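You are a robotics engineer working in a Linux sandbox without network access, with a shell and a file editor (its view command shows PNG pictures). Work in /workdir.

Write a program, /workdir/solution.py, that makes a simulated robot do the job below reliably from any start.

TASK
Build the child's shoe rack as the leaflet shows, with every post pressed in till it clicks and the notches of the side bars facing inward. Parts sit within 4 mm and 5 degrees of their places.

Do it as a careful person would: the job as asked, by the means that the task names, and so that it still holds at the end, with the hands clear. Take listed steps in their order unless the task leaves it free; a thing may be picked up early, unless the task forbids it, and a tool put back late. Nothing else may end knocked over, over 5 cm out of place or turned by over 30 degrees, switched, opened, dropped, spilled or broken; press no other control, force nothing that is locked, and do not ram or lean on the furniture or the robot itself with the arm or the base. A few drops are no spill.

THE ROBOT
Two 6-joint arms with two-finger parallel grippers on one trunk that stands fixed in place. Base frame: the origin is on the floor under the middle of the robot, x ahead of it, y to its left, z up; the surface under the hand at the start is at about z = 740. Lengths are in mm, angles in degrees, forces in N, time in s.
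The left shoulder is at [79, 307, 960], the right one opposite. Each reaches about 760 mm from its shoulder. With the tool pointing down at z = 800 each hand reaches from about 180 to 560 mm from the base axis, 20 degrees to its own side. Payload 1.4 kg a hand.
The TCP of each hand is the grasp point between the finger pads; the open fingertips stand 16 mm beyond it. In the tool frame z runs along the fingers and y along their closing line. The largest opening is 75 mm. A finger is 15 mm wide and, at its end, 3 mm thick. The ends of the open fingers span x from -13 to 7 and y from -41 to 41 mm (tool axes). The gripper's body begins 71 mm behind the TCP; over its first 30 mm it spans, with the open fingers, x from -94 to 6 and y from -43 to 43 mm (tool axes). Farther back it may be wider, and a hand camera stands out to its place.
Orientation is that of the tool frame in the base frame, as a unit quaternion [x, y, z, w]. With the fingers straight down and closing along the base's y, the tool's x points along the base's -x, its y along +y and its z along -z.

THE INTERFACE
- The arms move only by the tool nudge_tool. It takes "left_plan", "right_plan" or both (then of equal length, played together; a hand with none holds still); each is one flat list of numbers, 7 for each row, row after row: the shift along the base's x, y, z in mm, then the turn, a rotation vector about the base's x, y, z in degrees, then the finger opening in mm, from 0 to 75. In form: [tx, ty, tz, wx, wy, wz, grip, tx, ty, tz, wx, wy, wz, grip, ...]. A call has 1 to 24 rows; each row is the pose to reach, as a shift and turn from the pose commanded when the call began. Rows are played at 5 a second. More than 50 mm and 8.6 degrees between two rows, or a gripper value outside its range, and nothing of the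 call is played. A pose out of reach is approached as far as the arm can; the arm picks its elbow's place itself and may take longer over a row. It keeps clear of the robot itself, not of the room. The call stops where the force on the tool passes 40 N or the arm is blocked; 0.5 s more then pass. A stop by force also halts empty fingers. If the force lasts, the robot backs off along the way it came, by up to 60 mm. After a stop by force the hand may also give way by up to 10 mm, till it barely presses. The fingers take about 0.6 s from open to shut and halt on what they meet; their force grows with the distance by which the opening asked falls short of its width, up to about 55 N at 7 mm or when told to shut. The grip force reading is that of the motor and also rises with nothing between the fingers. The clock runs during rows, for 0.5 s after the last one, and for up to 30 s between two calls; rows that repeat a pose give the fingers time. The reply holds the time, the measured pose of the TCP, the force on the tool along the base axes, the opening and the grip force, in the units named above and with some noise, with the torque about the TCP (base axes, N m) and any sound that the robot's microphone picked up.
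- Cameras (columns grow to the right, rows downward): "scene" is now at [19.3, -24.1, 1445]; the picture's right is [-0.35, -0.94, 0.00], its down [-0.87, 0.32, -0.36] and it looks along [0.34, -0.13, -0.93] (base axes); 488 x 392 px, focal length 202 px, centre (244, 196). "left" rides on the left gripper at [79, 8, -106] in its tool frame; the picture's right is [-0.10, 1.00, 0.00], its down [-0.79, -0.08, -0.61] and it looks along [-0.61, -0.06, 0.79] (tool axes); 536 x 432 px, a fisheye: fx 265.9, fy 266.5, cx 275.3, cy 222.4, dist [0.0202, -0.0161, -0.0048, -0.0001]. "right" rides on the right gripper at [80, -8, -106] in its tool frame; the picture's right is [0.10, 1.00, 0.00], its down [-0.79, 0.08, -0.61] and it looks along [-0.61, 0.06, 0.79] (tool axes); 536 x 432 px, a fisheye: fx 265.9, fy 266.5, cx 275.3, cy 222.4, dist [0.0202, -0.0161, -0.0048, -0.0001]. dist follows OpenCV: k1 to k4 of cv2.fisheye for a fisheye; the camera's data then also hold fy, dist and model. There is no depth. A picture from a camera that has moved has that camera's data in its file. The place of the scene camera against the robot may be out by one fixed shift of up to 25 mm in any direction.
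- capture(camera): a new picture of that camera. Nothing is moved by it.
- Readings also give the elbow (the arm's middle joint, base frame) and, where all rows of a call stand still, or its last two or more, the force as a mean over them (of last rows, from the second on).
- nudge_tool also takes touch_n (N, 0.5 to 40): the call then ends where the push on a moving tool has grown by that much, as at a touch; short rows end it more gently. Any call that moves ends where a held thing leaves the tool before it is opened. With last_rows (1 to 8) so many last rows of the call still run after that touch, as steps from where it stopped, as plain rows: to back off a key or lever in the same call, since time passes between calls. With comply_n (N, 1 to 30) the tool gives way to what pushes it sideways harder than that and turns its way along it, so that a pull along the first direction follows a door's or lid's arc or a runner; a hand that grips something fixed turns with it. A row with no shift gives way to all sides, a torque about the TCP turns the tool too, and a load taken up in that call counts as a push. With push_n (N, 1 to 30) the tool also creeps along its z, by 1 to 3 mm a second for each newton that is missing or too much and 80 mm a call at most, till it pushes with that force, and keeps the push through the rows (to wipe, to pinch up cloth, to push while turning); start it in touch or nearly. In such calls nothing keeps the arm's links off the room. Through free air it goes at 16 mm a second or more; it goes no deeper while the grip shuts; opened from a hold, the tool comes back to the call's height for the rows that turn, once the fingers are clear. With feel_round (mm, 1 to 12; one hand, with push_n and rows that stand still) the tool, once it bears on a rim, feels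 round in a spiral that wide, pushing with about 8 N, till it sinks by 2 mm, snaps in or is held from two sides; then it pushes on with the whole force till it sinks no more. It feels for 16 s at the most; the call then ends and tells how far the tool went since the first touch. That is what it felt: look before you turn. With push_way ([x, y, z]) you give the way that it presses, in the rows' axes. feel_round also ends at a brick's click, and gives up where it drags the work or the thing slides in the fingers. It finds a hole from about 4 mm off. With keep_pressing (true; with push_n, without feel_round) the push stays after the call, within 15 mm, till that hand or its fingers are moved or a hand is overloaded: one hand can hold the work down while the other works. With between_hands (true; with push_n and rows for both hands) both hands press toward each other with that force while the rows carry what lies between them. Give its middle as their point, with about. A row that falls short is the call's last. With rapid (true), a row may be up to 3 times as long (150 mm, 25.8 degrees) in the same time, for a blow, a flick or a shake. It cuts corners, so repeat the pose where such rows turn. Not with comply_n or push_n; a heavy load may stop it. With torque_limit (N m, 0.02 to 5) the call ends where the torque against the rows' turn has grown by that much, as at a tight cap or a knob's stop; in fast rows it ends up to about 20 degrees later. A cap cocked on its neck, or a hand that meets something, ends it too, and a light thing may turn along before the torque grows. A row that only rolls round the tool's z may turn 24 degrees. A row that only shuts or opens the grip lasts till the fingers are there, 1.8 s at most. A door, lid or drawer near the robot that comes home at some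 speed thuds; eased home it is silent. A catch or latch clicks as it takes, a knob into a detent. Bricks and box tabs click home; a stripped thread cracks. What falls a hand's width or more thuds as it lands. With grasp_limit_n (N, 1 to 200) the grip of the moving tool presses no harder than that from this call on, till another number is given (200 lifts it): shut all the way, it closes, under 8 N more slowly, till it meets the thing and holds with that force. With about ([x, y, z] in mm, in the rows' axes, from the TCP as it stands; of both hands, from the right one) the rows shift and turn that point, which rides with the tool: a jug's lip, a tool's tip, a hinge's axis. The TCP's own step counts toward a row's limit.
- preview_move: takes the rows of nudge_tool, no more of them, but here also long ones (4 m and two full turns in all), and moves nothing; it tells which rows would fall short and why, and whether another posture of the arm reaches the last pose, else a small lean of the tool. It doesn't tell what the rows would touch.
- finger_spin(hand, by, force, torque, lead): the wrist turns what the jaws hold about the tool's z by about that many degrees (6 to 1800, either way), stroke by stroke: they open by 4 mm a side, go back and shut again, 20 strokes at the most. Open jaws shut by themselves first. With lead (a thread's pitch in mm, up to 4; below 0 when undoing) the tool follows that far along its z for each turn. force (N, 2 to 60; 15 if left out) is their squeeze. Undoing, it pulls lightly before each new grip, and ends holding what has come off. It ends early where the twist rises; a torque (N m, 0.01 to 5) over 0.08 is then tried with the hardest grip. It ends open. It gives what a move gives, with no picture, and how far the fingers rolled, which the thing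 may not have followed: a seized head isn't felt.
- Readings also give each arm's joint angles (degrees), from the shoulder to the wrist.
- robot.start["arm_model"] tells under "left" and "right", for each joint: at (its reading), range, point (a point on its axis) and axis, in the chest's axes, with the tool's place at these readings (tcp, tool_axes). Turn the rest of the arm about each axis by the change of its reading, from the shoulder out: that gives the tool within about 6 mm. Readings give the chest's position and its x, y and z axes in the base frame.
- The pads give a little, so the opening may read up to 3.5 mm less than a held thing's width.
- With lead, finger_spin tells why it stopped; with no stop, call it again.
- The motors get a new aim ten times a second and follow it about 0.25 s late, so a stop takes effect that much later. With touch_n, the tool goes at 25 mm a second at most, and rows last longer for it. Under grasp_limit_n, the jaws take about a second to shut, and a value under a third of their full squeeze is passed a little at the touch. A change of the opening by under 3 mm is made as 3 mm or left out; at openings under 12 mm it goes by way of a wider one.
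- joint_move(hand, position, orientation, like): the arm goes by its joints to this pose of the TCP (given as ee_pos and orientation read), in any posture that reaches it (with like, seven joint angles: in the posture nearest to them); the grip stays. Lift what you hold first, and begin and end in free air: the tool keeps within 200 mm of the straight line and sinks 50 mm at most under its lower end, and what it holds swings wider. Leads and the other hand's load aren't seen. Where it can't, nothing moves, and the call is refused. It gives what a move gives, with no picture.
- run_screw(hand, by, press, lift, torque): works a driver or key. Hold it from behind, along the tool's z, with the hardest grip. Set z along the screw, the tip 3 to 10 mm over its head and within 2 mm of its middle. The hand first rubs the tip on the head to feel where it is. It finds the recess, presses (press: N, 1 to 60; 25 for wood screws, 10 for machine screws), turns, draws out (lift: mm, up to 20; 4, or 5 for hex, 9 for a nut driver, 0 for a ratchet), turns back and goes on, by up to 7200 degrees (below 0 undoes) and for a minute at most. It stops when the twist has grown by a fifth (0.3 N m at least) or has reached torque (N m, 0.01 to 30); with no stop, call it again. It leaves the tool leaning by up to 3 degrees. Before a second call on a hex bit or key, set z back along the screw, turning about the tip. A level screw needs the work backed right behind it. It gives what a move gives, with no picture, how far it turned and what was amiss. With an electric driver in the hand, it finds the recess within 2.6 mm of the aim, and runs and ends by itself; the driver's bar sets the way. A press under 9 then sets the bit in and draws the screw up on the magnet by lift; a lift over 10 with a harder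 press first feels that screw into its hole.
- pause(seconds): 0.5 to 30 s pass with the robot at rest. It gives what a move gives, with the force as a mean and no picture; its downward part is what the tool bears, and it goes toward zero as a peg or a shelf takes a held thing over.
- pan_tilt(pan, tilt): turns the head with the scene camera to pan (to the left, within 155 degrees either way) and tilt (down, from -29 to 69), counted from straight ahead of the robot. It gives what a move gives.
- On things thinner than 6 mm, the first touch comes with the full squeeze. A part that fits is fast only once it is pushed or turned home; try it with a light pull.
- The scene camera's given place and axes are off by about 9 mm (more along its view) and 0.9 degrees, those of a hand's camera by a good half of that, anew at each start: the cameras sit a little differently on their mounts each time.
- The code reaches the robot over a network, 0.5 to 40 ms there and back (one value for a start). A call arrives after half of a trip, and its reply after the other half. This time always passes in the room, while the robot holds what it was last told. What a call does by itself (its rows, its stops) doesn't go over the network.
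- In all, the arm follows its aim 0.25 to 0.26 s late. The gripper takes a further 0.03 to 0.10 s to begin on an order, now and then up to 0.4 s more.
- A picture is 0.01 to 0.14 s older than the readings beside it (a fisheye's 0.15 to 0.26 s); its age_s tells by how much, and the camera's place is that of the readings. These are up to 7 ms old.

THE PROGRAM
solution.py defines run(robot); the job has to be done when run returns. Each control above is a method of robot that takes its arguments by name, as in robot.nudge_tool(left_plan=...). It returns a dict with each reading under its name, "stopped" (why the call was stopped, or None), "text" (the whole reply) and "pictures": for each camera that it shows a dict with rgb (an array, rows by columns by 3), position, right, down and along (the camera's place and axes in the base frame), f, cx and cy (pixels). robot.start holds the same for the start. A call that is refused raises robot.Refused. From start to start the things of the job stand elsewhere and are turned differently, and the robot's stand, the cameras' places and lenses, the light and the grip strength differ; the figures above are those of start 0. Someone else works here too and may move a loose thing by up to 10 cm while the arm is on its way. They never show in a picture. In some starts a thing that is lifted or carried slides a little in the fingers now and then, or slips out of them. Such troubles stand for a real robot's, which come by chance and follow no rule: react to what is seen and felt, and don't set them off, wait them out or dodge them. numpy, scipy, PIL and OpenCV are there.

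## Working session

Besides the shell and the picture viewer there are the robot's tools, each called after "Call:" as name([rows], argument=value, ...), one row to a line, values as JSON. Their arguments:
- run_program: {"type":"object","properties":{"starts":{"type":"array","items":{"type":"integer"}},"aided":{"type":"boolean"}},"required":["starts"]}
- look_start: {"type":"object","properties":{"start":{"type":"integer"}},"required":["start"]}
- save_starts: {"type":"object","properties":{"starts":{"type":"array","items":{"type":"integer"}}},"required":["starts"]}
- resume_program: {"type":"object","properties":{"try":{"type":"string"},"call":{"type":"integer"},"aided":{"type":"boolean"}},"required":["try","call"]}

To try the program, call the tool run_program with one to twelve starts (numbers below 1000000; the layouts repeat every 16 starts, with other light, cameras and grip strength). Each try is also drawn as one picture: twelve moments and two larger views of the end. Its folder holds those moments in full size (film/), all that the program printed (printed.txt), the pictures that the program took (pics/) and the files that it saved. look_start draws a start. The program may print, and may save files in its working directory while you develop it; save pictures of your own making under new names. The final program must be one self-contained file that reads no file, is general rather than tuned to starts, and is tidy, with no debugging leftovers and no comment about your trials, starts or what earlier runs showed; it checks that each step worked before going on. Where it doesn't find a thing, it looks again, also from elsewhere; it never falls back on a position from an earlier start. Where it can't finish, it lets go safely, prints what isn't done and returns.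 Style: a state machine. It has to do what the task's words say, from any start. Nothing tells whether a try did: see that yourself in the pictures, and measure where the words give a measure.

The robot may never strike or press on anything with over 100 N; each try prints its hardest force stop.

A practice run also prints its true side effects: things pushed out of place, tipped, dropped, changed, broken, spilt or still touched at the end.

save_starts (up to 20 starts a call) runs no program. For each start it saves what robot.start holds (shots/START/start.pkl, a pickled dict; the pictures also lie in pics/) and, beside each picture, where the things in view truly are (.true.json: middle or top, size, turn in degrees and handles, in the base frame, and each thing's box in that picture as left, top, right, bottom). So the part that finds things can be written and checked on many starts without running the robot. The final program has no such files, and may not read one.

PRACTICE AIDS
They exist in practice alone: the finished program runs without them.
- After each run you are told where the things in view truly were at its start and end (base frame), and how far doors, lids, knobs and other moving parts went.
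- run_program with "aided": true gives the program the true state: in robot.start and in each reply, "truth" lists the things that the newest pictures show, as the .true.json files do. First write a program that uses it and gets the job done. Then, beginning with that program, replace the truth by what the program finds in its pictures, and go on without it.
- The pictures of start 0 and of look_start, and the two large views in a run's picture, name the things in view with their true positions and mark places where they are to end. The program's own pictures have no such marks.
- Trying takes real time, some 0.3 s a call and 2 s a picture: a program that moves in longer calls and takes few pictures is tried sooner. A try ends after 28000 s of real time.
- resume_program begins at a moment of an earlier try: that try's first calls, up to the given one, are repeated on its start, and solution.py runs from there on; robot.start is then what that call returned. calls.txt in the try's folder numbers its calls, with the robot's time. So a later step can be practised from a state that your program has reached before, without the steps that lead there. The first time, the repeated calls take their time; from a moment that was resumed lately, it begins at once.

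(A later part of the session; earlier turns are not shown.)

```bash
cd /workdir && cat > dev/t106.py <<'EOF'
from t66 import *
import io,contextlib
runs=[f.split('/')[-1] for f in sorted(glob.glob('/workdir/runs/02[456]_*'))]; runs=[r[1:3]+'.'+r.split('start')[1] for r in runs]
for v in sys.argv[1:]:
    os.environ.update(dict(x.split('=') for x in v.split(',')))
    G=collections.defaultdict(list); E=[]
    for run in runs:
        s=io.StringIO()
        with contextlib.redirect_stdout(s):
            try: refilter(run,BARS,True)
            except Exception: pass
        for l in s.getvalue().splitlines():
            m=re.findall(r'\[ *(\S+) +(\S+) +(\S+)\] u(\S+) y(\S+)',l)
            if len(m)<3: continue
            a,z=np.array(m[0],float),np.array(m[-1],float); h=l.split('|')[0].split()[-1]
            if a[3]<3 and abs(z[4])<10: G[int(run.split('.')[1]),h].append((a[0],z[0])); E.append(np.r_[a[[0,4]],z[[0,1,4]],h=='r'])
    E=np.array(E); np.set_printoptions(precision=2); w=np.hypot(np.abs(E[:,2])+72*DEG*np.abs(E[:,4]),E[:,3])
    print(v,len(E),'left',E[E[:,5]==0].mean(0),'right',E[E[:,5]==1].mean(0),'std',E.std(0),'worst foot rms %.2f >2: %d'%(np.sqrt(np.mean(w**2)),(w>2).sum()))
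    print('   ',' '.join('%d%s:%.1f/%.1f'%(*k,*np.mean(x,0)) for k,x in sorted(G.items())),flush=True)
EOF
cat > dev/x.py <<'EOF'
from ed import sub
sub('src/d_sight.py', "floor = spread(1.2, 4) if own else", "floor = spread([float(__import__('os').environ.get('A', 1.2)), 1.2, 1.2], 4) if own else")
EOF
(cd dev && python x.py); export OMP_NUM_THREADS=1; (timeout 570 python dev/t106.py A=1.2 A=0.2 > /tmp/a.txt 2>&1 &  sleep 3; timeout 570 python dev/t106.py A=0.5 A=5 >/tmp/b.txt 2>&1; wait); cat /tmp/a.txt /tmp/b.txt
```

```text
A=1.2 109 left [-0.06  0.04 -0.27 -0.21  0.04  0.00] right [-0.54 -0.31 -0.49 -0.09 -0.34  1.00] std [ 0.67  0.39  0.58  0.62  0.40  0.50] worst foot rms 1.27 >2: 7
    0l:0.8/0.5 0r:-0.0/-0.2 1l:-0.0/-0.2 1r:-0.7/-0.4 2l:0.6/0.3 2r:-0.7/-0.2 3l:-0.7/-0.8 3r:-0.9/-0.4 4l:-0.5/-0.6 4r:-0.5/-0.7 5l:0.5/0.2 5r:-0.6/-0.5 6l:-0.0/0.1 6r:-0.0/-0.1 7l:0.0/-0.1 7r:-0.2/-0.5 8l:-0.3/-0.7 8r:0.1/-0.1 9l:-0.1/-0.5 9r:-0.5/-0.3 10l:0.2/0.1 10r:-1.0/-1.1 11l:-0.0/0.2 11r:-0.5/-0.5 12l:-0.8/-0.9 12r:-0.2/0.2 13l:-0.3/-0.6 13r:-0.8/-1.0 14l:-0.5/-0.8 14r:-0.6/-0.6 15l:0.8/0.1 15r:-0.8/-0.6 23l:-0.2/-0.1 23r:-0.5/0.1
A=0.2 107 left [-0.02 -0.03 -0.21 -0.21 -0.04  0.00] right [-0.56 -0.34 -0.51 -0.13 -0.37  1.00] std [ 0.66  0.36  0.58  0.61  0.37  0.50] worst foot rms 1.26 >2: 9
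    0l:0.8/0.4 0r:-0.1/-0.3 1l:0.0/-0.1 1r:-0.6/-0.3 2l:0.7/0.4 2r:-0.6/-0.3 3l:-0.6/-0.7 3r:-0.8/-0.4 4l:-0.5/-0.6 4r:-0.5/-0.7 5l:0.5/0.2 5r:-0.5/-0.5 6l:0.1/0.1 6r:-0.2/-0.5 7l:-0.0/-0.1 7r:-0.3/-0.6 8l:-0.2/-0.6 8r:-0.2/-0.0 9l:-0.0/-0.4 9r:-0.6/-0.4 10l:0.3/0.1 10r:-0.9/-1.0 11l:0.0/0.3 11r:-0.3/-0.4 12l:-0.7/-0.8 12r:-0.1/0.3 13l:-0.3/-0.5 13r:-0.9/-0.9 14l:-0.4/-0.7 14r:-0.8/-0.8 15l:0.7/0.0 15r:-1.0/-0.8 23l:-0.2/-0.1 23r:-0.5/0.1
A=0.5 109 left [-0.04 -0.00 -0.29 -0.20 -0.01  0.00] right [-0.55 -0.32 -0.49 -0.08 -0.35  1.00] std [ 0.66  0.36  0.71  0.62  0.38  0.50] worst foot rms 1.35 >2: 10
    0l:0.8/0.4 0r:-0.0/-0.3 1l:0.0/-0.1 1r:-0.6/-0.4 2l:0.6/0.3 2r:-0.6/-0.3 3l:-0.6/-0.8 3r:-0.8/-0.3 4l:-0.5/-0.6 4r:-0.5/-0.7 5l:0.5/0.2 5r:-0.5/-0.4 6l:0.1/0.1 6r:-0.1/-0.3 7l:0.0/-0.1 7r:-0.3/-0.6 8l:-0.2/-0.7 8r:-0.5/-0.2 9l:-0.1/-0.4 9r:-0.5/-0.3 10l:0.2/0.1 10r:-0.9/-1.0 11l:-0.1/0.2 11r:-0.3/-0.4 12l:-0.8/-0.9 12r:-0.2/0.3 13l:-0.3/-0.5 13r:-0.8/-0.9 14l:-0.4/-1.6 14r:-0.7/-0.6 15l:0.8/0.0 15r:-0.9/-0.7 23l:-0.2/-0.1 23r:-0.6/0.1
A=5 109 left [-0.08  0.06 -0.30 -0.21  0.07  0.00] right [-0.53 -0.31 -0.47 -0.11 -0.36  1.00] std [ 0.67  0.41  0.60  0.62  0.44  0.50] worst foot rms 1.32 >2: 8
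    0l:0.8/0.4 0r:0.0/-0.2 1l:-0.0/-0.1 1r:-0.8/-0.5 2l:0.6/0.2 2r:-0.6/-0.3 3l:-0.7/-0.8 3r:-0.9/-0.3 4l:-0.5/-0.6 4r:-0.4/-0.6 5l:0.4/0.2 5r:-0.6/-0.5 6l:-0.0/-0.0 6r:0.1/0.2 7l:0.0/-0.0 7r:-0.1/-0.5 8l:-0.3/-0.7 8r:0.1/-0.1 9l:-0.1/-0.5 9r:-0.4/-0.3 10l:0.2/0.0 10r:-1.0/-1.1 11l:-0.1/0.2 11r:-0.5/-0.6 12l:-0.9/-1.0 12r:-0.2/0.2 13l:-0.3/-0.5 13r:-0.9/-1.0 14l:-0.5/-0.9 14r:-0.6/-0.6 15l:0.8/0.1 15r:-0.8/-0.6 23l:-0.2/-0.1 23r:-0.5/-0.1
```

```bash
cd /workdir && cat > dev/x.py <<'EOF'
from ed import sub
sub('src/d_sight.py', "floor = spread([float(__import__('os').environ.get('A', 1.2)), 1.2, 1.2], 4) if own else", "floor = spread(1.2, 4) if own else")
EOF
(cd dev && python x.py); cat > dev/t107.py <<'EOF'
from t62 import *
ims=[]
for a in sys.argv[1:]:
    run,n=a.split(':'); job,v,F=replay(run,int(n)); im=overlay(job.sight,v,s=3); ims.append(im[:1100,560:1100])
    print(a,' '.join(f'{t.kind.name[:2]}{job.belief.things.index(t)}:{f.share*100:.0f}/{f.count}' for t,f in F.items() if f))
cv2.imwrite('/workdir/v/a.png',np.hstack(ims))
EOF
python dev/t107.py 26.10:268 26.10:713 26.10:400
```

```text
26.10:268 sh0:93/348 mi11:93/28 to14:71/93 ra2:91/85 po1:95/38 po6:82/31 ra20:89/83 ra19:89/81 ra18:82/78 ra17:97/71 ra16:102/63 ra15:108/51
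26.10:713 sh0:71/248 to14:82/51 mi12:75/59 ra2:97/76 to13:71/51 po1:82/34 po10:93/56 po9:93/64 po6:80/29 ra18:99/51 ra17:109/48 ra15:110/36
26.10:400 sh0:88/217 mi12:76/38 to13:89/45 po1:94/84 mi11:94/18 po5:101/58 po7:111/80 po8:110/80 po9:112/80 po10:107/80 po3:73/51
```

View /workdir/v/a.png

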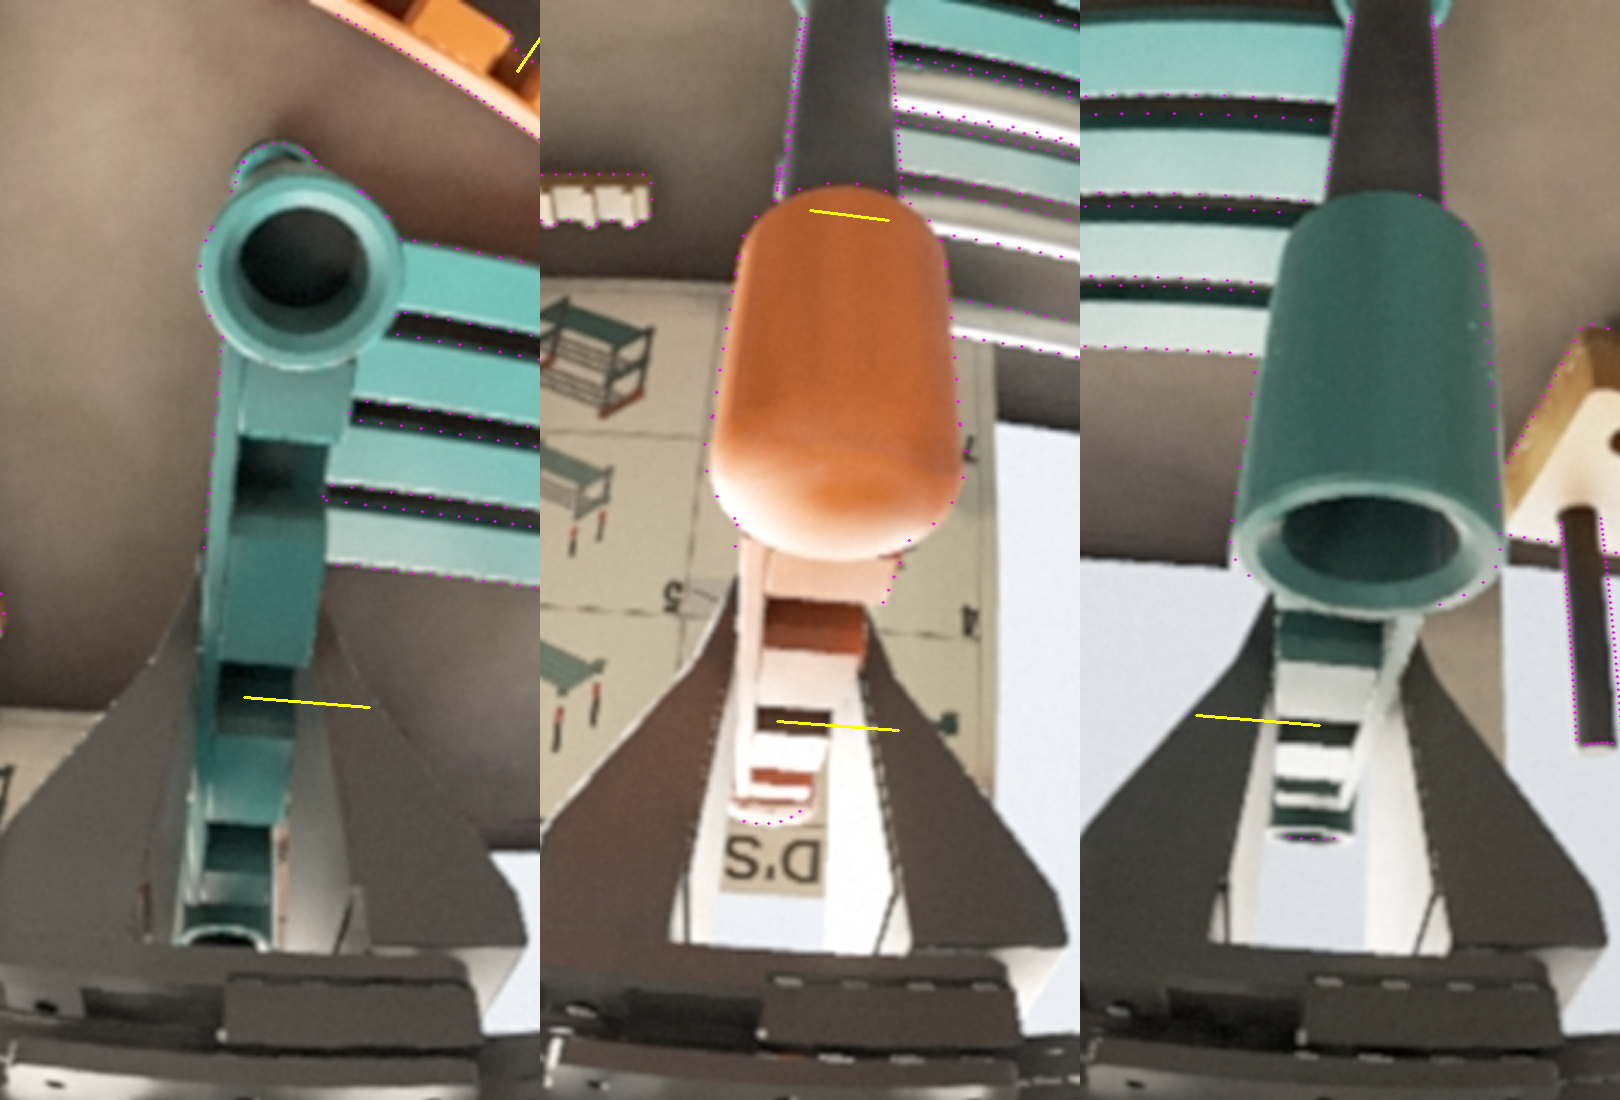

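```bash
cd /workdir && sed -n '/^def bar_shape/,/^def /p' src/b_shapes.py; cat > dev/t108.py <<'EOF'
from common import *
# true far-end and near-end lateral errors at hover, in the tool's y, against the grasp
R=[]
for f in sorted(glob.glob('/workdir/runs/02[456]_*')):
    run=f.split('/')[-1]; run=run[1:3]+'.'+run.split('start')[1]; S=true_shelves(f); T=open(f+'/trace.txt').read(); seen=set()
    for m in re.finditer(r'#(\d+) fit: ((left|right) (middle|top) bar) .*?\n(.*?)\n(#\d+ (\w+):)',T,re.S):
        if m[2] in seen: continue
        seen.add(m[2]); looks=[int(x[1]) for x in re.finditer(r'look #(\d+) (\w+)',m[5])]
        if len(looks)<2: continue
        n=looks[1]; job=snap(run,n); b=job.belief; p=job.move.part
        if not p.hand or S.get(n) is None or job.unsure(p)>3: continue
        c=[x for x in truth_of(f,n) if NAMES.get(x['name']) is p.kind]
        if not c: continue
        W=b.where(p); t=min(c,key=lambda x:norm(np.array(x['centre'])-middle(p.kind,W)))
        d=apply(inv(b.shelf.pose),middle(p.kind,W))-apply(inv(S[n]),t['centre'])
        if norm(d)>30: continue
        yaw=(heading((inv(b.shelf.pose)@W)[:3,:3]@p.kind.axis)-(t['yaw']-heading(S[n][:3,0])))%180-90
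        ty=(inv(b.shelf.pose)@b.tool(p.hand))[0,1]; G=inv(p.pose); pad=apply(G,[-4,0,5])
        R.append((p.hand=='right',np.sign(p.pose[1,0]),pad[1]*np.sign(G[1,0]),pad[2],np.degrees(np.arccos(-G[2,2])),b.opening[p.hand],d[0]*np.sign(ty),yaw,float(run.split('.')[1]),np.sign(ty)))
R=np.array(R); np.save('/workdir/dev/grasp_err.npy',R); np.set_printoptions(precision=2,floatmode='fixed')
for h in (0,1):
    for s in (-1,1):
        for lo,hi in((-60,-12),(-12,-4),(-4,4),(4,12),(12,60)):
            x=R[(R[:,0]==h)&(R[:,1]==s)&(R[:,2]>=lo)&(R[:,2]<hi)]
            if len(x): print('hand',h,'side',s,'along',lo,hi,len(x),'w %.1f'%x[:,5].mean(),'err',x[:,6:8].mean(0),'sd',x[:,6:8].std(0),'ty',x[:,9].mean())
EOF
python dev/t108.py
```

```text
def bar_shape(capped):
    """A side bar along y; its notches open upward and toward +x."""
    cuts = [-61] + [y + d for y in (-NOTCH_PITCH, 0, NOTCH_PITCH) for d in (-7.25, 7.25)] + [61]
    boxes = [(-9.2, 9.2, -61, 61, 8.4, 19), (-9.2, -6, -61, 61, 19, 33.7)]
    boxes += [(-6, 9.2, y0, y1, 19, 33.7) for y0, y1 in zip(cuts[::2], cuts[1::2])]
    ends = (-SOCKET_Y, SOCKET_Y)
    if capped:
        return Shape(boxes, [(0, y, 0, 31.5, 12.5) for y in ends], [(0, y, 30, 12.9, 8.4) for y in ends], step=3)
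    return Shape(boxes, [(0, y, 0, 40, 12.5) for y in ends], holes=[(0, y, 40, 11) for y in ends], step=3)


def shelf_shape():
hand 0 side -1 along -60 -12 2 w 17.6 err [ 0.19 -0.44] sd [0.57 0.16] ty 1.0
hand 0 side -1 along -4 4 48 w 17.5 err [0.02 0.04] sd [0.60 0.35] ty 1.0
hand 0 side -1 along 4 12 2 w 17.5 err [-0.13  0.03] sd [0.19 0.36] ty 1.0
hand 0 side -1 along 12 60 1 w 17.5 err [0.35 0.06] sd [0.00 0.00] ty 1.0
hand 0 side 1 along -4 4 5 w 17.4 err [-0.06  0.28] sd [0.43 0.38] ty 1.0
hand 0 side 1 along 4 12 3 w 17.6 err [-1.07  0.25] sd [0.05 0.42] ty 1.0
hand 1 side -1 along -4 4 2 w 17.4 err [-1.35 -0.58] sd [0.13 0.07] ty 1.0
hand 1 side 1 along -4 4 36 w 17.5 err [-0.60 -0.31] sd [0.43 0.34] ty 1.0
hand 1 side 1 along 12 60 8 w 17.5 err [-0.87 -0.45] sd [0.36 0.46] ty 1.0
```

```bash
cd /workdir && grep -n "MOUNTS =" -A3 src/a_geometry.py src/b_shapes.py; sed -n '/^def finger_edges/,/^def /p' src/b_shapes.py; cat > dev/t109.py <<'EOF'
from common import *
D={h:{} for h in HANDS}
for f in sorted(glob.glob('/workdir/runs/02[456]_*')):
    run=f.split('/')[-1]; s=int(run.split('start')[1]); st=[e for e in events(f) if e.endswith('_choose.pkl')]
    for h in HANDS:
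        r=[]
        for e in (st[0],st[-1]):
            b=load_obj(e).belief; d=local(b.mounts[h],MOUNTS[h]); A=adjoint(MOUNTS[h])@local(MOUNTS[h],b.mounts[h]); r.append(np.r_[b.mounts[h][:3,3]-MOUNTS[h][:3,3],A[3:]/DEG])
        D[h][s]=np.ravel(r)
for h in HANDS:
    X=np.array(list(D[h].values())); print(h,len(X),'mean',X.mean(0),'\n    sd',X.std(0)); print('   start10',D[h][10])
EOF
python dev/t109.py
```

```text
src/b_shapes.py:198:MOUNTS = {"left": pose(expm(np.radians([-28.44, -31.35, 91.78])), [78.85, 7.82, -105.57]),
src/b_shapes.py-199-          "right": pose(expm(np.radians([-30.6, -27.74, 81.11])), [79.26, -7.82, -106.42])}
src/b_shapes.py-200-FINGER = np.array([  # z, thickness, bevel of the inner face, x of the back edge
src/b_shapes.py-201-    [-71, 10, 3, -50], [-45, 22, 2.9, -50], [-42, 20.24, 2.78, -47.77], [-32, 16.14, 2.15, -40.6],
def finger_edges():
    """The three edges of each wide open finger that its camera sees."""
    z = np.r_[15.5, 15, 14, np.arange(13, -42, -1.5)]
    thickness, bevel, back = finger_at(z)
    front = FINGER_FRONT + 0 * z
    return np.array([np.c_[x, side * (WIDE / 2 + y), z] for side in (-1, 1)
                     for x, y in ((front, thickness), (front, bevel), (back, 0 * z))])


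@functools.lru_cache(maxsize=None)
def hand_balls(opening):
left 17 mean [ 0.89  1.71 -2.98  0.1  -0.19  0.2   1.44  1.53 -3.95  0.17 -0.18  0.16] 
    sd [3.27 2.07 5.77 0.28 0.2  0.23 3.4  2.08 5.92 0.27 0.29 0.26]
   start10 [-0.72  1.17  0.55  0.47 -0.19  0.35 -0.65  1.08  0.52  0.43 -0.12  0.42]
right 17 mean [-1.    0.44  2.31  0.1   0.1  -0.19 -0.34  0.55  1.02  0.08  0.05 -0.21] 
    sd [5.18 2.88 6.17 0.19 0.22 0.28 5.22 2.85 6.08 0.22 0.27 0.24]
   start10 [ 3.98  1.55 -6.99 -0.16  0.19 -0.2   4.    2.47 -6.87  0.01  0.22 -0.52]
```

```bash
cd /workdir && cat > dev/x.py <<'EOF'
from ed import sub
sub('src/b_shapes.py', """FINGER = np.array([""", """FINGER_SKEW = {"left": 0.0, "right": 0.33}  # degrees between the fingers' edges, as their camera sees them, and the pads
FINGER = np.array([""")
sub('src/d_sight.py', """            self.belief.observe_mount(hand, inv(X), blunt @ H,""", """            mount = pose(turn("z", FINGER_SKEW[hand])[:3, :3] @ X[:3, :3].T, inv(X)[:3, 3])
            self.belief.observe_mount(hand, mount, blunt @ H,""")
sub('src/h_job.py', "or np.ptp(gaps[:, 2]) > 14:", "or np.ptp(gaps[:, 2]) > 8:",
"""        for peck in PECKS if part.kind is POST else [PECKS[max(seat.tries - 2, 0) % len(PECKS)]]:
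            self.hover(shifted(seat.pose, peck), height, 1.0, not peck.any())
            if self.lower(shifted(seat.pose, peck), height):
                return "secure"
""", """        for peck in PECKS if part.kind is POST else [0.6 * PECKS[max(seat.tries - 2, 0) % len(PECKS)]]:
            self.hover(shifted(seat.pose, peck), height, 1.0, not peck.any())
            if self.lower(shifted(seat.pose, peck), height):
                return "secure"
            if part.kind in BARS:
                self.level_out()
""",
"""    def is_seen_in(self):
""", """    def level_out(self):
        \"\"\"A bar that has tipped on one post would wedge if it were pulled straight up; so its low end is lifted first.\"\"\"
        heights = -self.misfit(self.move.part, self.belief.shelf.pose @ self.seat.pose)[:, 2]
        if 4 < np.ptp(heights) < 25 and not self.belief.shelf.misses:
            self.arms[self.move.hand].shove(self.goal(self.seat.pose, (heights.max() + 3) * UP))

    def is_seen_in(self):
""",
"""    def watch(self, hand, part, **wishes):
        \"\"\"The hand looks at the feet of a post or bar, and at what bears them, from the side: along the jaws if it is held.\"\"\"
        T = self.belief.where(part)
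        across = self.belief.tool(part.hand)[:3, 1] if part.hand else T[:3, 0]
""", """    def watch(self, hand, part, **wishes):
        \"\"\"The hand looks at the feet of a post or bar, and at what bears them.

        It does so from the side, along the jaws if the part is held; but from above at a bar that may sit askew.
        \"\"\"
        T = self.belief.where(part)
        across = self.belief.tool(part.hand)[:3, 1] if part.hand else T[:3, 0]
        if part.kind in BARS and self.unsure(part) > 2.5:
            across = 2 * UP
""",
"""            high = self.misfit(bar, belief.shelf.pose @ seat.pose)[:, 2].min() < -3
            if bar.misses or self.unsure(bar, [2]) > 1.5 or high:
                self.watch(hand, bar, unlike=eyes)
                eyes.append(belief.camera(hand)[:3, 3])
        if bar.misses > 2 and not belief.shelf.misses:
            self.write_off(bar)
            raise Trouble(f"the {bar.kind.name} is not on its posts")
        if high:
            return "press"
""", """            heights = -self.misfit(bar, belief.shelf.pose @ seat.pose)[:, 2]
            if bar.misses or self.unsure(bar, [2]) > 1.5 or heights.max() > 3 or heights.min() < -6:
                self.watch(hand, bar, unlike=eyes)
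                eyes.append(belief.camera(hand)[:3, 3])
        if bar.misses > 2 and not belief.shelf.misses:
            self.write_off(bar)
            raise Trouble(f"the {bar.kind.name} is not on its posts")
        if heights.min() < -6:
            belief.loosen(bar, bar.pose @ at(*bar.kind.ends[heights.argmax()]), spread(1, [2, 3, 7]))
            bar.built = False
            seat.empty()
            for hand in HANDS:
                self.watch(hand, bar)
            raise Trouble(f"the {bar.kind.name} hangs on one post")
        if heights.max() > 3:
            return "press"
""")
EOF
(cd dev && python x.py); grep -n "ends" src/b_shapes.py | head; grep -n "^#" runs/026_start14/trace.txt | cut -c1-140 | head -60 | grep -v "choose\|carry\|secure"
```

```text
7:    """Points spread evenly between a and b, the ends left out."""
33:            ends = box.T.copy()
34:            ends[:, axis - 1], ends[:, axis - 2] = box[axis - 1, i], box[axis - 2, j]
35:            lines.append((spaced(*ends, step), np.eye(3)[axis]))
72:        ends = (self.boxes - eye[:, None]) / rays[:, None, :, None]
73:        enter, leave = np.minimum(ends[..., 0], ends[..., 1]).max(2), np.maximum(ends[..., 0], ends[..., 1]).min(2)
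103:    """A rod along z. Its outline is made of its two sides and of the near rims of its ends."""
146:        self.ends = shape.ball[:3] + np.outer([-0.5, 0.5], self.axis * (self.length - self.breadth))
147:        self.balls = np.array([np.r_[p, self.breadth / 2] for p in np.linspace(*self.ends, int(self.length / 16))])
157:    ends = (-SOCKET_Y, SOCKET_Y)
1:#0 survey: lower far left post 
29:#53 pick: lower far left post ('left', 0.6, array([501.4, 306.7, 845.6]), array([ 0.5,  0.1, -0.9]))
36:#60 fit: lower far left post ('left', 0.5, array([512.9, 175.4, 843.9]), array([ 0.2, -0.4, -0.9]))
61:#78 pick: lower far right post ('left', 4.0, array([499. , 352.1, 844.4]), array([ 0.4,  0.5, -0.7]))
69:#86 fit: lower far right post ('left', 3.2, array([ 506.9, -138.1,  843.9]), array([ 0.5, -0.5, -0.7]))
98:#110 search: lower near left post 
103:#115 search: lower near left post 
107:#119 pick: lower near left post ('left', 0.3, array([489.3, 404.9, 845.4]), array([ 0.5,  0.2, -0.9]))
114:#126 fit: lower near left post ('left', 0.1, array([364.9, 173.6, 847. ]), array([ 0.5, -0.1, -0.9]))
139:#145 pick: lower near right post ('left', 0.9, array([504.2, 258.5, 845.2]), array([ 0.5, -0.1, -0.9]))
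146:#152 fit: lower near right post ('left', 0.7, array([ 368.3, -133. ,  843.9]), array([-0.1, -0.5, -0.9]))
153:#159 recover: lower near right post 
155:#159 review: lower near right post 
161:#163 fit: lower near right post ('left', 0.8, array([ 360.7, -136.7,  843.6]), array([ 0.5, -0.1, -0.9]))
188:#184 pick: right middle bar ('left', 4.7, array([345.6, 335.9, 760.8]), array([ 0.7, -0.1, -0.7]))
196:#194 fit: right middle bar ('left', 0.6, array([ 429. , -137.6,  867.2]), array([ 0.7, -0. , -0.7]))
225:#218 check_bar: right middle bar 
229:#220 search: left middle bar 
233:#224 search: left middle bar 
237:#228 search: left middle bar 
242:#232 recover: left middle bar 
245:#232 recover: left middle bar 
248:#232 recover: left middle bar 
251:#232 recover: left middle bar 
254:#232 recover: left middle bar 
257:#232 recover: left middle bar 
260:#232 recover: left middle bar 
263:#232 recover: left middle bar 
```

```bash
cd /workdir && cat src/e_room.py; sed -n '/^def hand_balls/,$p' src/b_shapes.py
```

```text
# ---------------------------------------------------------------- keeping clear

class Room:
    """What the arms must keep clear of, and ways round it."""

    FAR, ENOUGH = 45.0, 18.0

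    def __init__(self, belief):
        self.belief = belief
        self.window, self.leaflet_end = 560.0, 0.0
        self.low = self.high = None
        self.filled, self.gone = (), ()
        self.random = np.random.default_rng(1)

    @contextlib.contextmanager
    def foreseen(self, filled, gone):
        """For a while, some seats count as filled and the loose things of some kinds as gone."""
        self.filled, self.gone = filled, gone
        try:
            yield
        finally:
            self.filled, self.gone = (), ()

    def obstacles(self, ignore):
        things = [t for t in self.belief.known() if not (t in ignore or t.hand or t.kind in self.gone and not t.built)]
        return [(t.kind, t.pose) for t in things] + [(s.kind, self.belief.shelf.pose @ s.pose) for s in self.filled]

    def take_stock(self):
        """Only the part of the table on which the kit lies is taken to be free of other things."""
        points = np.vstack([apply(t.pose, t.kind.shape.points)[:, :2] for t in self.belief.known() if not t.hand]
                           + ([] if self.low is None else [[self.low, self.high]]))
        self.low, self.high = points.min(0), points.max(0)

    @staticmethod
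    def trunk(P):
        """Distance from the robot's mast and from the plate that bears its arms."""
        beyond = np.stack([P[..., 0] - 160, P[..., 2] - 860], -1)
        return np.minimum(norm(np.maximum(beyond, 0)) + np.minimum(beyond.max(-1), 0), norm(P[..., :2]) - 70)

    def walls(self, P):
        """Distance from the table, the window, the leaflet and the robot's trunk."""
        x, y, height = P[..., 0], P[..., 1], P[..., 2] - TABLE
        leaflet = np.maximum(self.window - LEAFLET_LEAN * (1 - height / LEAFLET_HEIGHT) - x, y - self.leaflet_end)
        return np.min([height, self.window - x, leaflet, self.trunk(P)], 0)

    def unknown(self, P):
        """Distance from where other things may stand about."""
        y, height = P[..., 1], P[..., 2] - TABLE
        if self.low is None:
            return height - 135
        beyond = np.maximum(y - self.high[1], self.low[1] - y)
        return np.minimum(np.maximum(28 - beyond, height - 70), np.maximum(150 - beyond, height - 215))

    def distance(self, balls, ignore=()):
        """Distance of each ball from the room and from the things that no hand holds, up to FAR."""
        flat = balls.reshape(-1, 4)
        centres, radii = flat[:, :3], flat[:, 3]
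        unknown = self.unknown(centres) - radii
        gaps = np.minimum(self.walls(centres), np.maximum(unknown, 3 + 0.06 * unknown) + radii)
        low = np.flatnonzero(centres[:, 2] - radii < TABLE + 270 + self.FAR)
        lows, highs = (centres[low] + k * (radii[low, None] + self.FAR) for k in (-1, 1))
        for kind, T in self.obstacles(ignore):
            corners = apply(T, kind.shape.corners)
            near = low[np.all((highs > corners.min(0)) & (lows < corners.max(0)), 1)]
            if len(near):
                gaps[near] = np.minimum(gaps[near], kind.solid.distance(apply(inv(T), centres[near])))
        return np.minimum(gaps - radii, self.FAR).reshape(balls.shape[:-1])

    def body(self, hand, q, opening, load=None):
        """The balls of an arm and of its load, each grown by the room that it is to be given."""
        kin = self.belief.kin[hand]
        balls, room = arm_balls(kin, q, opening)
        balls[..., 3] += room
        if load:
            balls = np.concatenate([moved_balls(kin.forward(q) @ load.pose, load.kind.balls), balls], -2)
        return balls

    def own_gap(self, balls):
        """How far the hand of an arm's body is from the trunk and from that arm's shoulder."""
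        hand = balls[..., :-LINK_BALLS, :]
        return np.minimum(ball_gaps(hand, balls[..., -3:, :]) + 20, np.min(self.trunk(hand[..., :3]) - hand[..., 3], -1))

    def clearance(self, hand, q, opening, load=None, ignore=(), alone=False):
        """The least distance of the arm from anything, for an array of postures."""
        balls = self.body(hand, q, opening, load)
        gaps = self.distance(balls[..., :-UPPER_ARM, :], ignore).min(-1)
        gaps = np.minimum(gaps, self.own_gap(balls))
        if not alone:
            belief, other = self.belief, OTHER[hand]
            load = belief.held(other)
            others = self.body(other, belief.angles(other), belief.opening[other], None if load in ignore else load)
            gaps = np.minimum(gaps, ball_gaps(balls, others))
        return gaps

    def stops(self, kin, ends, count):
        """Postures that a way between two ends may pass: above and about the ends, and high up between them."""
        random, T = self.random, kin.forward(ends)
        back = unit((kin.points[0] - T[:, :3, 3]) * [1, 1, 0])
        rise, pull = random.uniform([10, -0.2], [240, 0.7], (count, 2, 2)).T
        aside = random.normal(0, 1, (count, 2, 3)) * [1, 1, 0] * random.uniform(0, 90, (count, 2, 1))
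        raised = kin.inverse(shifted(np.array([T] * count), rise.T[..., None] * (UP + pull.T[..., None] * back) + aside))
        turned_about = raised + random.normal(0, 1, raised.shape) * random.uniform(0, 25 * DEG, (count, 2, 1))
        hubs = ends[0] + random.uniform(-0.2, 1.2, (2 * count, 6)) * (ends[1] - ends[0])
        hubs += random.normal(0, 12 * DEG, hubs.shape)
        hubs[:count, 1:3] = random.uniform([-15, 55], [30, 110], (count, 2)) * DEG
        lines = kin.inverse(np.array([shifted(T, d * (UP + k * back)) for d in range(40, 300, 40) for k in (0, 0.5)]))
        stops = np.vstack([lines.reshape(-1, 6), raised.reshape(-1, 6), turned_about.reshape(-1, 6), hubs])
        stops = stops[kin.margin(stops) > 4]
        _, y, z = kin.forward(stops)[:, :3, 3].T
        return stops[(np.abs(y) < 560) & (z < 1330)]

    def route(self, hand, goal, opening):
        """Postures that lead from where the arm is to the goal, clear of everything; None if there are none.

        The shortest way over a net of stops is tested leg by leg, and each leg that is not free is struck out.
        """
        kin, load = self.belief.kin[hand], self.belief.held(hand)
        ends = np.array([self.belief.angles(hand), goal])
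        tight = self.clearance(hand, ends, opening, load)

        def apart(a, b):
            return norm((a[:, None] - b) * [1.5, 1.5, 1, 0.7, 0.7, 0.6]) / DEG + 1e-3

        def free(q, allowance):
            needed = np.minimum((tight + 0.7 * apart(q, ends)).min(1) - 3, self.ENOUGH - allowance)
            return self.clearance(hand, q, opening, load) > needed

        for count, longest, allowance in ((12, 500, 0), (50, 110, 0), (100, 80, 8), (150, 80, 14)):
            stops = self.stops(kin, ends, count)
            stops = np.vstack([ends, stops[free(stops, allowance)]])
            lengths = apart(stops, stops)
            costs, tested = np.where(lengths < longest, lengths + 15, 0), set()
            while len(tested) < 100 + 6 * count:
                before, way = dijkstra(costs, indices=1, return_predecessors=True)[1], [0]
                while way[-1] > 1 or len(way) == 1:
                    way.append(before[way[-1]])
                if way[-1] != 1:
                    break
                for i, j in set(zip(way, way[1:])) - tested:
                    tested |= {(i, j), (j, i)}
                    if not free(np.linspace(stops[i], stops[j], int(lengths[i, j] / 1.8) + 2), allowance).all():
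                        costs[i, j] = costs[j, i] = 0
                        break
                else:
                    return list(stops[way[1:-1]])
        return None
def hand_balls(opening):
    """Balls (x, y, z, r) in tool axes that fill the hand, and the room that each is to be given."""
    balls = []
    for side, z in itertools.product((-1, 1), (14.4, 7, -2, -11, -21, -33, -46, -61)):
        thickness, _, back = finger_at(z)
        r = thickness / 2 + 0.2
        balls += [(x, side * (opening + thickness) / 2, z, r, max(0, -z / 12))
                  for x in np.linspace(back + r, FINGER_FRONT - r, 3)]
    balls += [(x, y, -86, 17, 8) for x in (-79, -56, -32, -9) for y in (-28, 0, 28)]
    balls += [(-44, 0, z, 36, 12) for z in (-125, -160, -195)]
    balls += [(15, 0, -112, 12, 8), (40, 0, -120, 12, 8), (65, 0, -126, 12, 8), (86, 0, -115, 21, 8)]
    return np.array(balls)[:, :4], np.array(balls)[:, 4]


def moved_balls(T, balls):
    centres = apply(T, balls[:, :3])
    return np.concatenate([centres, np.broadcast_to(balls[:, 3:], centres.shape[:-1] + (1,))], -1)


def ball_gaps(a, b):
    """The least gap between two sets of balls."""
    squares = np.sum(a[..., None, :3] ** 2, -1) + np.sum(b[..., None, :, :3] ** 2, -1)
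    squares = squares - 2 * a[..., :3] @ np.swapaxes(b[..., :3], -1, -2)
    return (np.sqrt(np.maximum(squares, 0)) - a[..., 3:] - b[..., None, :, 3]).min((-2, -1))


LINK_BALLS, UPPER_ARM = 14, 7


def arm_balls(kin, q, opening):
    """The balls of the hand and then, from the wrist to the foot, those of the links; with their room."""
    points, axes = kin.joint_lines(q)
    shoulder, elbow, wrist, yaw = (points[..., i, :] for i in (1, 2, 3, 4))
    centres = [yaw, yaw - 35 * axes[..., 4, :]] + [wrist + k * (elbow - wrist) for k in (0, 0.2, 0.4, 0.6, 0.8)]
    centres += [elbow + k * (shoulder - elbow) for k in (0, 0.2, 0.4, 0.6, 0.8, 1)] + [shoulder - 40 * UP]
    radii = np.array([42, 38, 44, 40, 45, 50, 55, 55, 45, 42, 42, 42, 50, 50.0])
    links = np.concatenate([np.stack(centres, -2), np.broadcast_to(radii[:, None], q.shape[:-1] + (LINK_BALLS, 1))], -1)
    balls, room = hand_balls(round(opening))
    return np.concatenate([moved_balls(kin.forward(q), balls), links], -2), np.r_[room, [15] * LINK_BALLS]
```

```bash
cd /workdir && python dev/t86.py 26.14 11 | cut -c1-150 | head -40; python dev/t86.py 26.14 12 | cut -c1-150 | head -12; sed -n '1,28p;98,106p;226,244p' runs/026_start14/trace.txt | grep -v " rows " | cut -c1-250
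```

```text
before 8 False (None, 0) seen 0
before 12 (array([351. , 333.1, 740. ]), array([ 0., -0.,  1.])) (None, 0) seen 1
before 36 (array([356.2, 332.5, 740. ]), array([0., 0., 1.])) (None, 0) seen 6
before 40 (array([354.9, 333.2, 740. ]), array([0., 0., 1.])) (None, 0) seen 6
before 176 (array([351.4, 335.1, 740.1]), array([0., 0., 1.])) (None, 0) seen 20
before 219 (array([ 437.5, -137.9,  847.6]), array([ 0., -0.,  1.])) ('shelf', 0) seen 27
before 8 False (None, 0) seen 0
before 56 (array([356. , 514.1, 740. ]), array([-0., -0.,  1.])) (None, 0) seen 1
before 70 (array([356.2, 513.2, 740. ]), array([-0., -0.,  1.])) (None, 1) seen 1
before 82 (array([356.1, 513.3, 740. ]), array([-0., -0.,  1.])) (None, 2) seen 1
before 92 False (None, 0) seen 1
#0 survey: lower far left post 
    look #8 left 3.1s known 13 sh0:95/419 mi11:99/169 to13:85/116 to14:79/158 po1:97/74 po7:87/56 po5:79/78 po6:94/82 po3:112/40 po10:91/59 po4:113/29 po9:70/27 | shelf [-0.1  4.2  0. ]
    look #12 left 1.9s known 13 sh0:94/126 mi11:98/125 to14:99/140 to13:96/137 po1:100/51 po5:97/70 po6:83/69 po9:103/30 po10:82/55 | shelf [-0.7  1.7  0. ]
    look #16 left 1.6s known 13 sh0:98/439 to13:98/110 mi11:98/92 to14:99/81 po1:99/82 po4:97/76 po3:107/56 po5:109/56 po6:101/82 po8:79/59 po9:76/58 po10:79/82 po7:69/54 | shelf [-0.   2.9  0. ]
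    look #20 right 1.2s known 13 sh0:95/418 to13:94/78 mi11:97/71 po1:100/34 po7:63/43 | shelf [2.5 3.9 0. ]
    look #24 right 2.0s known 20 sh0:99/312 ra2:95/132 ra15:103/99 ra16:103/98 ra17:87/98 ra18:99/98 ra19:102/98 ra20:97/82 | shelf [ 3.7  5.4 -0.1]
    look #28 right 1.4s known 20 sh0:96/327 ra2:99/107 to13:99/119 mi11:81/113 to14:100/65 po1:97/33 ra17:86/99 ra18:92/99 ra19:95/99 ra20:87/99 ra16:94/92 ra15:95/77 | shelf [ 4.  6. -0.]
    look #32 left 1.2s known 20 sh0:91/119 to14:92/142 mi11:96/149 to13:98/118 po1:91/66 po10:89/80 po4:113/74 po3:105/80 po6:99/44 po5:84/26 po9:65/13 po8:120/31 ra20:77/22 | shelf [ 5.4  3.9 -0. ]
    look #36 left 0.9s known 20 sh0:100/442 ra2:54/79 ra20:93/77 ra19:94/70 ra18:75/70 ra17:88/70 ra16:81/69 ra15:81/67 | shelf [ 4.5  4.5 -0.1]
    look #40 left 1.6s known 20 sh0:97/352 to13:97/65 ra2:81/36 po1:96/67 mi11:100/25 po3:96/76 po7:80/80 po4:118/34 po8:103/35 po5:102/51 po9:69/55 po10:96/37 po6:98/58 ra20:109/44 ra19:104/38 ra18:90/30 ra17:91/22 | shelf [ 4.4  5.3 -0.1]
    look #44 left 1.2s known 20 sh0:97/453 to13:99/136 ra2:68/28 po1:86/28 po3:105/82 po7:97/82 po4:112/24 po8:84/35 ra20:103/41 ra15:75/48 | shelf [ 4.4  5.1 -0.1]
    look #48 left 1.9s known 20 to14:98/139 mi11:100/150 to13:98/111 sh0:99/73 po1:95/82 po6:108/65 po5:114/71 po4:112/76 po9:72/82 po8:83/74 po3:109/82 po7:89/59 po10:66/56 | shelf [ 4.2  5.3 -0.1]
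    look #52 left 1.7s known 21 to14:98/143 mi11:98/150 sh0:99/80 to13:98/92 po1:87/39 po6:99/82 po10:94/82 po5:92/67 po4:85/47 po3:76/55 po9:100/70 po7:114/38 mi12:67/70 | shelf [ 4.1  5.6 -0.1]
#53 choose: lower far left post 
#110 search: lower near left post 
    look #114 left 0.9s known 20 to14:97/149 mi11:99/150 sh0:94/64 to13:99/129 po1:98/56 po3:91/80 po4:84/84 po8:97/60 po7:92/65 po6:117/13 po9:62/12 | shelf [ 1.7  6.2 -0.1]; post [ 4.   7.4 -0.3]
#115 choose: lower near left post 
#115 search: lower near left post 
    look #118 left 1.5s known 20 to14:99/136 po1:89/44 po6:101/81 po9:84/81 po10:89/81 po8:85/29 | shelf [ 1.6  6.3 -0.1]; post [ 3.9  7.5 -0.3]
#119 choose: lower near left post 
    look #219 right 1.0s known 20 sh0:93/294 mi11:95/128 to13:92/91 to14:97/68 ra2:100/24 po1:100/39 po3:95/61 po5:99/60 po6:60/63 po4:98/53 ra18:104/27 ra19:104/55 po7:77/43 ra20:96/66 po10:92/33 | shelf [ 0.8  7.6 -0.3]; middle bar [ 3.7  8.  -0.6]
       seat misfit [-0.2 -0.5  0.6 -0.2 -0.4 -0.2] unsure z 0.71
#220 choose: right middle bar 
#220 search: left middle bar 
    look #223 left 1.9s known 20 to14:96/128 po1:91/45 to13:100/16 po10:80/82 po9:82/47 | shelf [ 0.7  7.7 -0.3]
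#224 choose: left middle bar 
#224 search: left middle bar 
    look #227 left 1.2s known 20 to14:94/137 po1:99/84 po10:88/80 po9:88/80 po8:90/80 po7:103/73 | shelf [ 0.7  7.7 -0.3]
#228 choose: left middle bar 
#228 search: left middle bar 
    look #231 left 1.6s known 21 sh0:97/102 to14:95/131 to13:98/122 po1:95/88 po6:55/84 po10:80/81 po7:102/80 po4:78/84 po9:73/60 po8:84/51 po5:40/19 mi12:83/70 | shelf [ 0.8  7.3 -0.3]
#232 choose: left middle bar 
  TROUBLE no hand can bring a middle bar there
#232 recover: left middle bar 
#232 choose: left middle bar 
  TROUBLE no hand can bring a middle bar there
```

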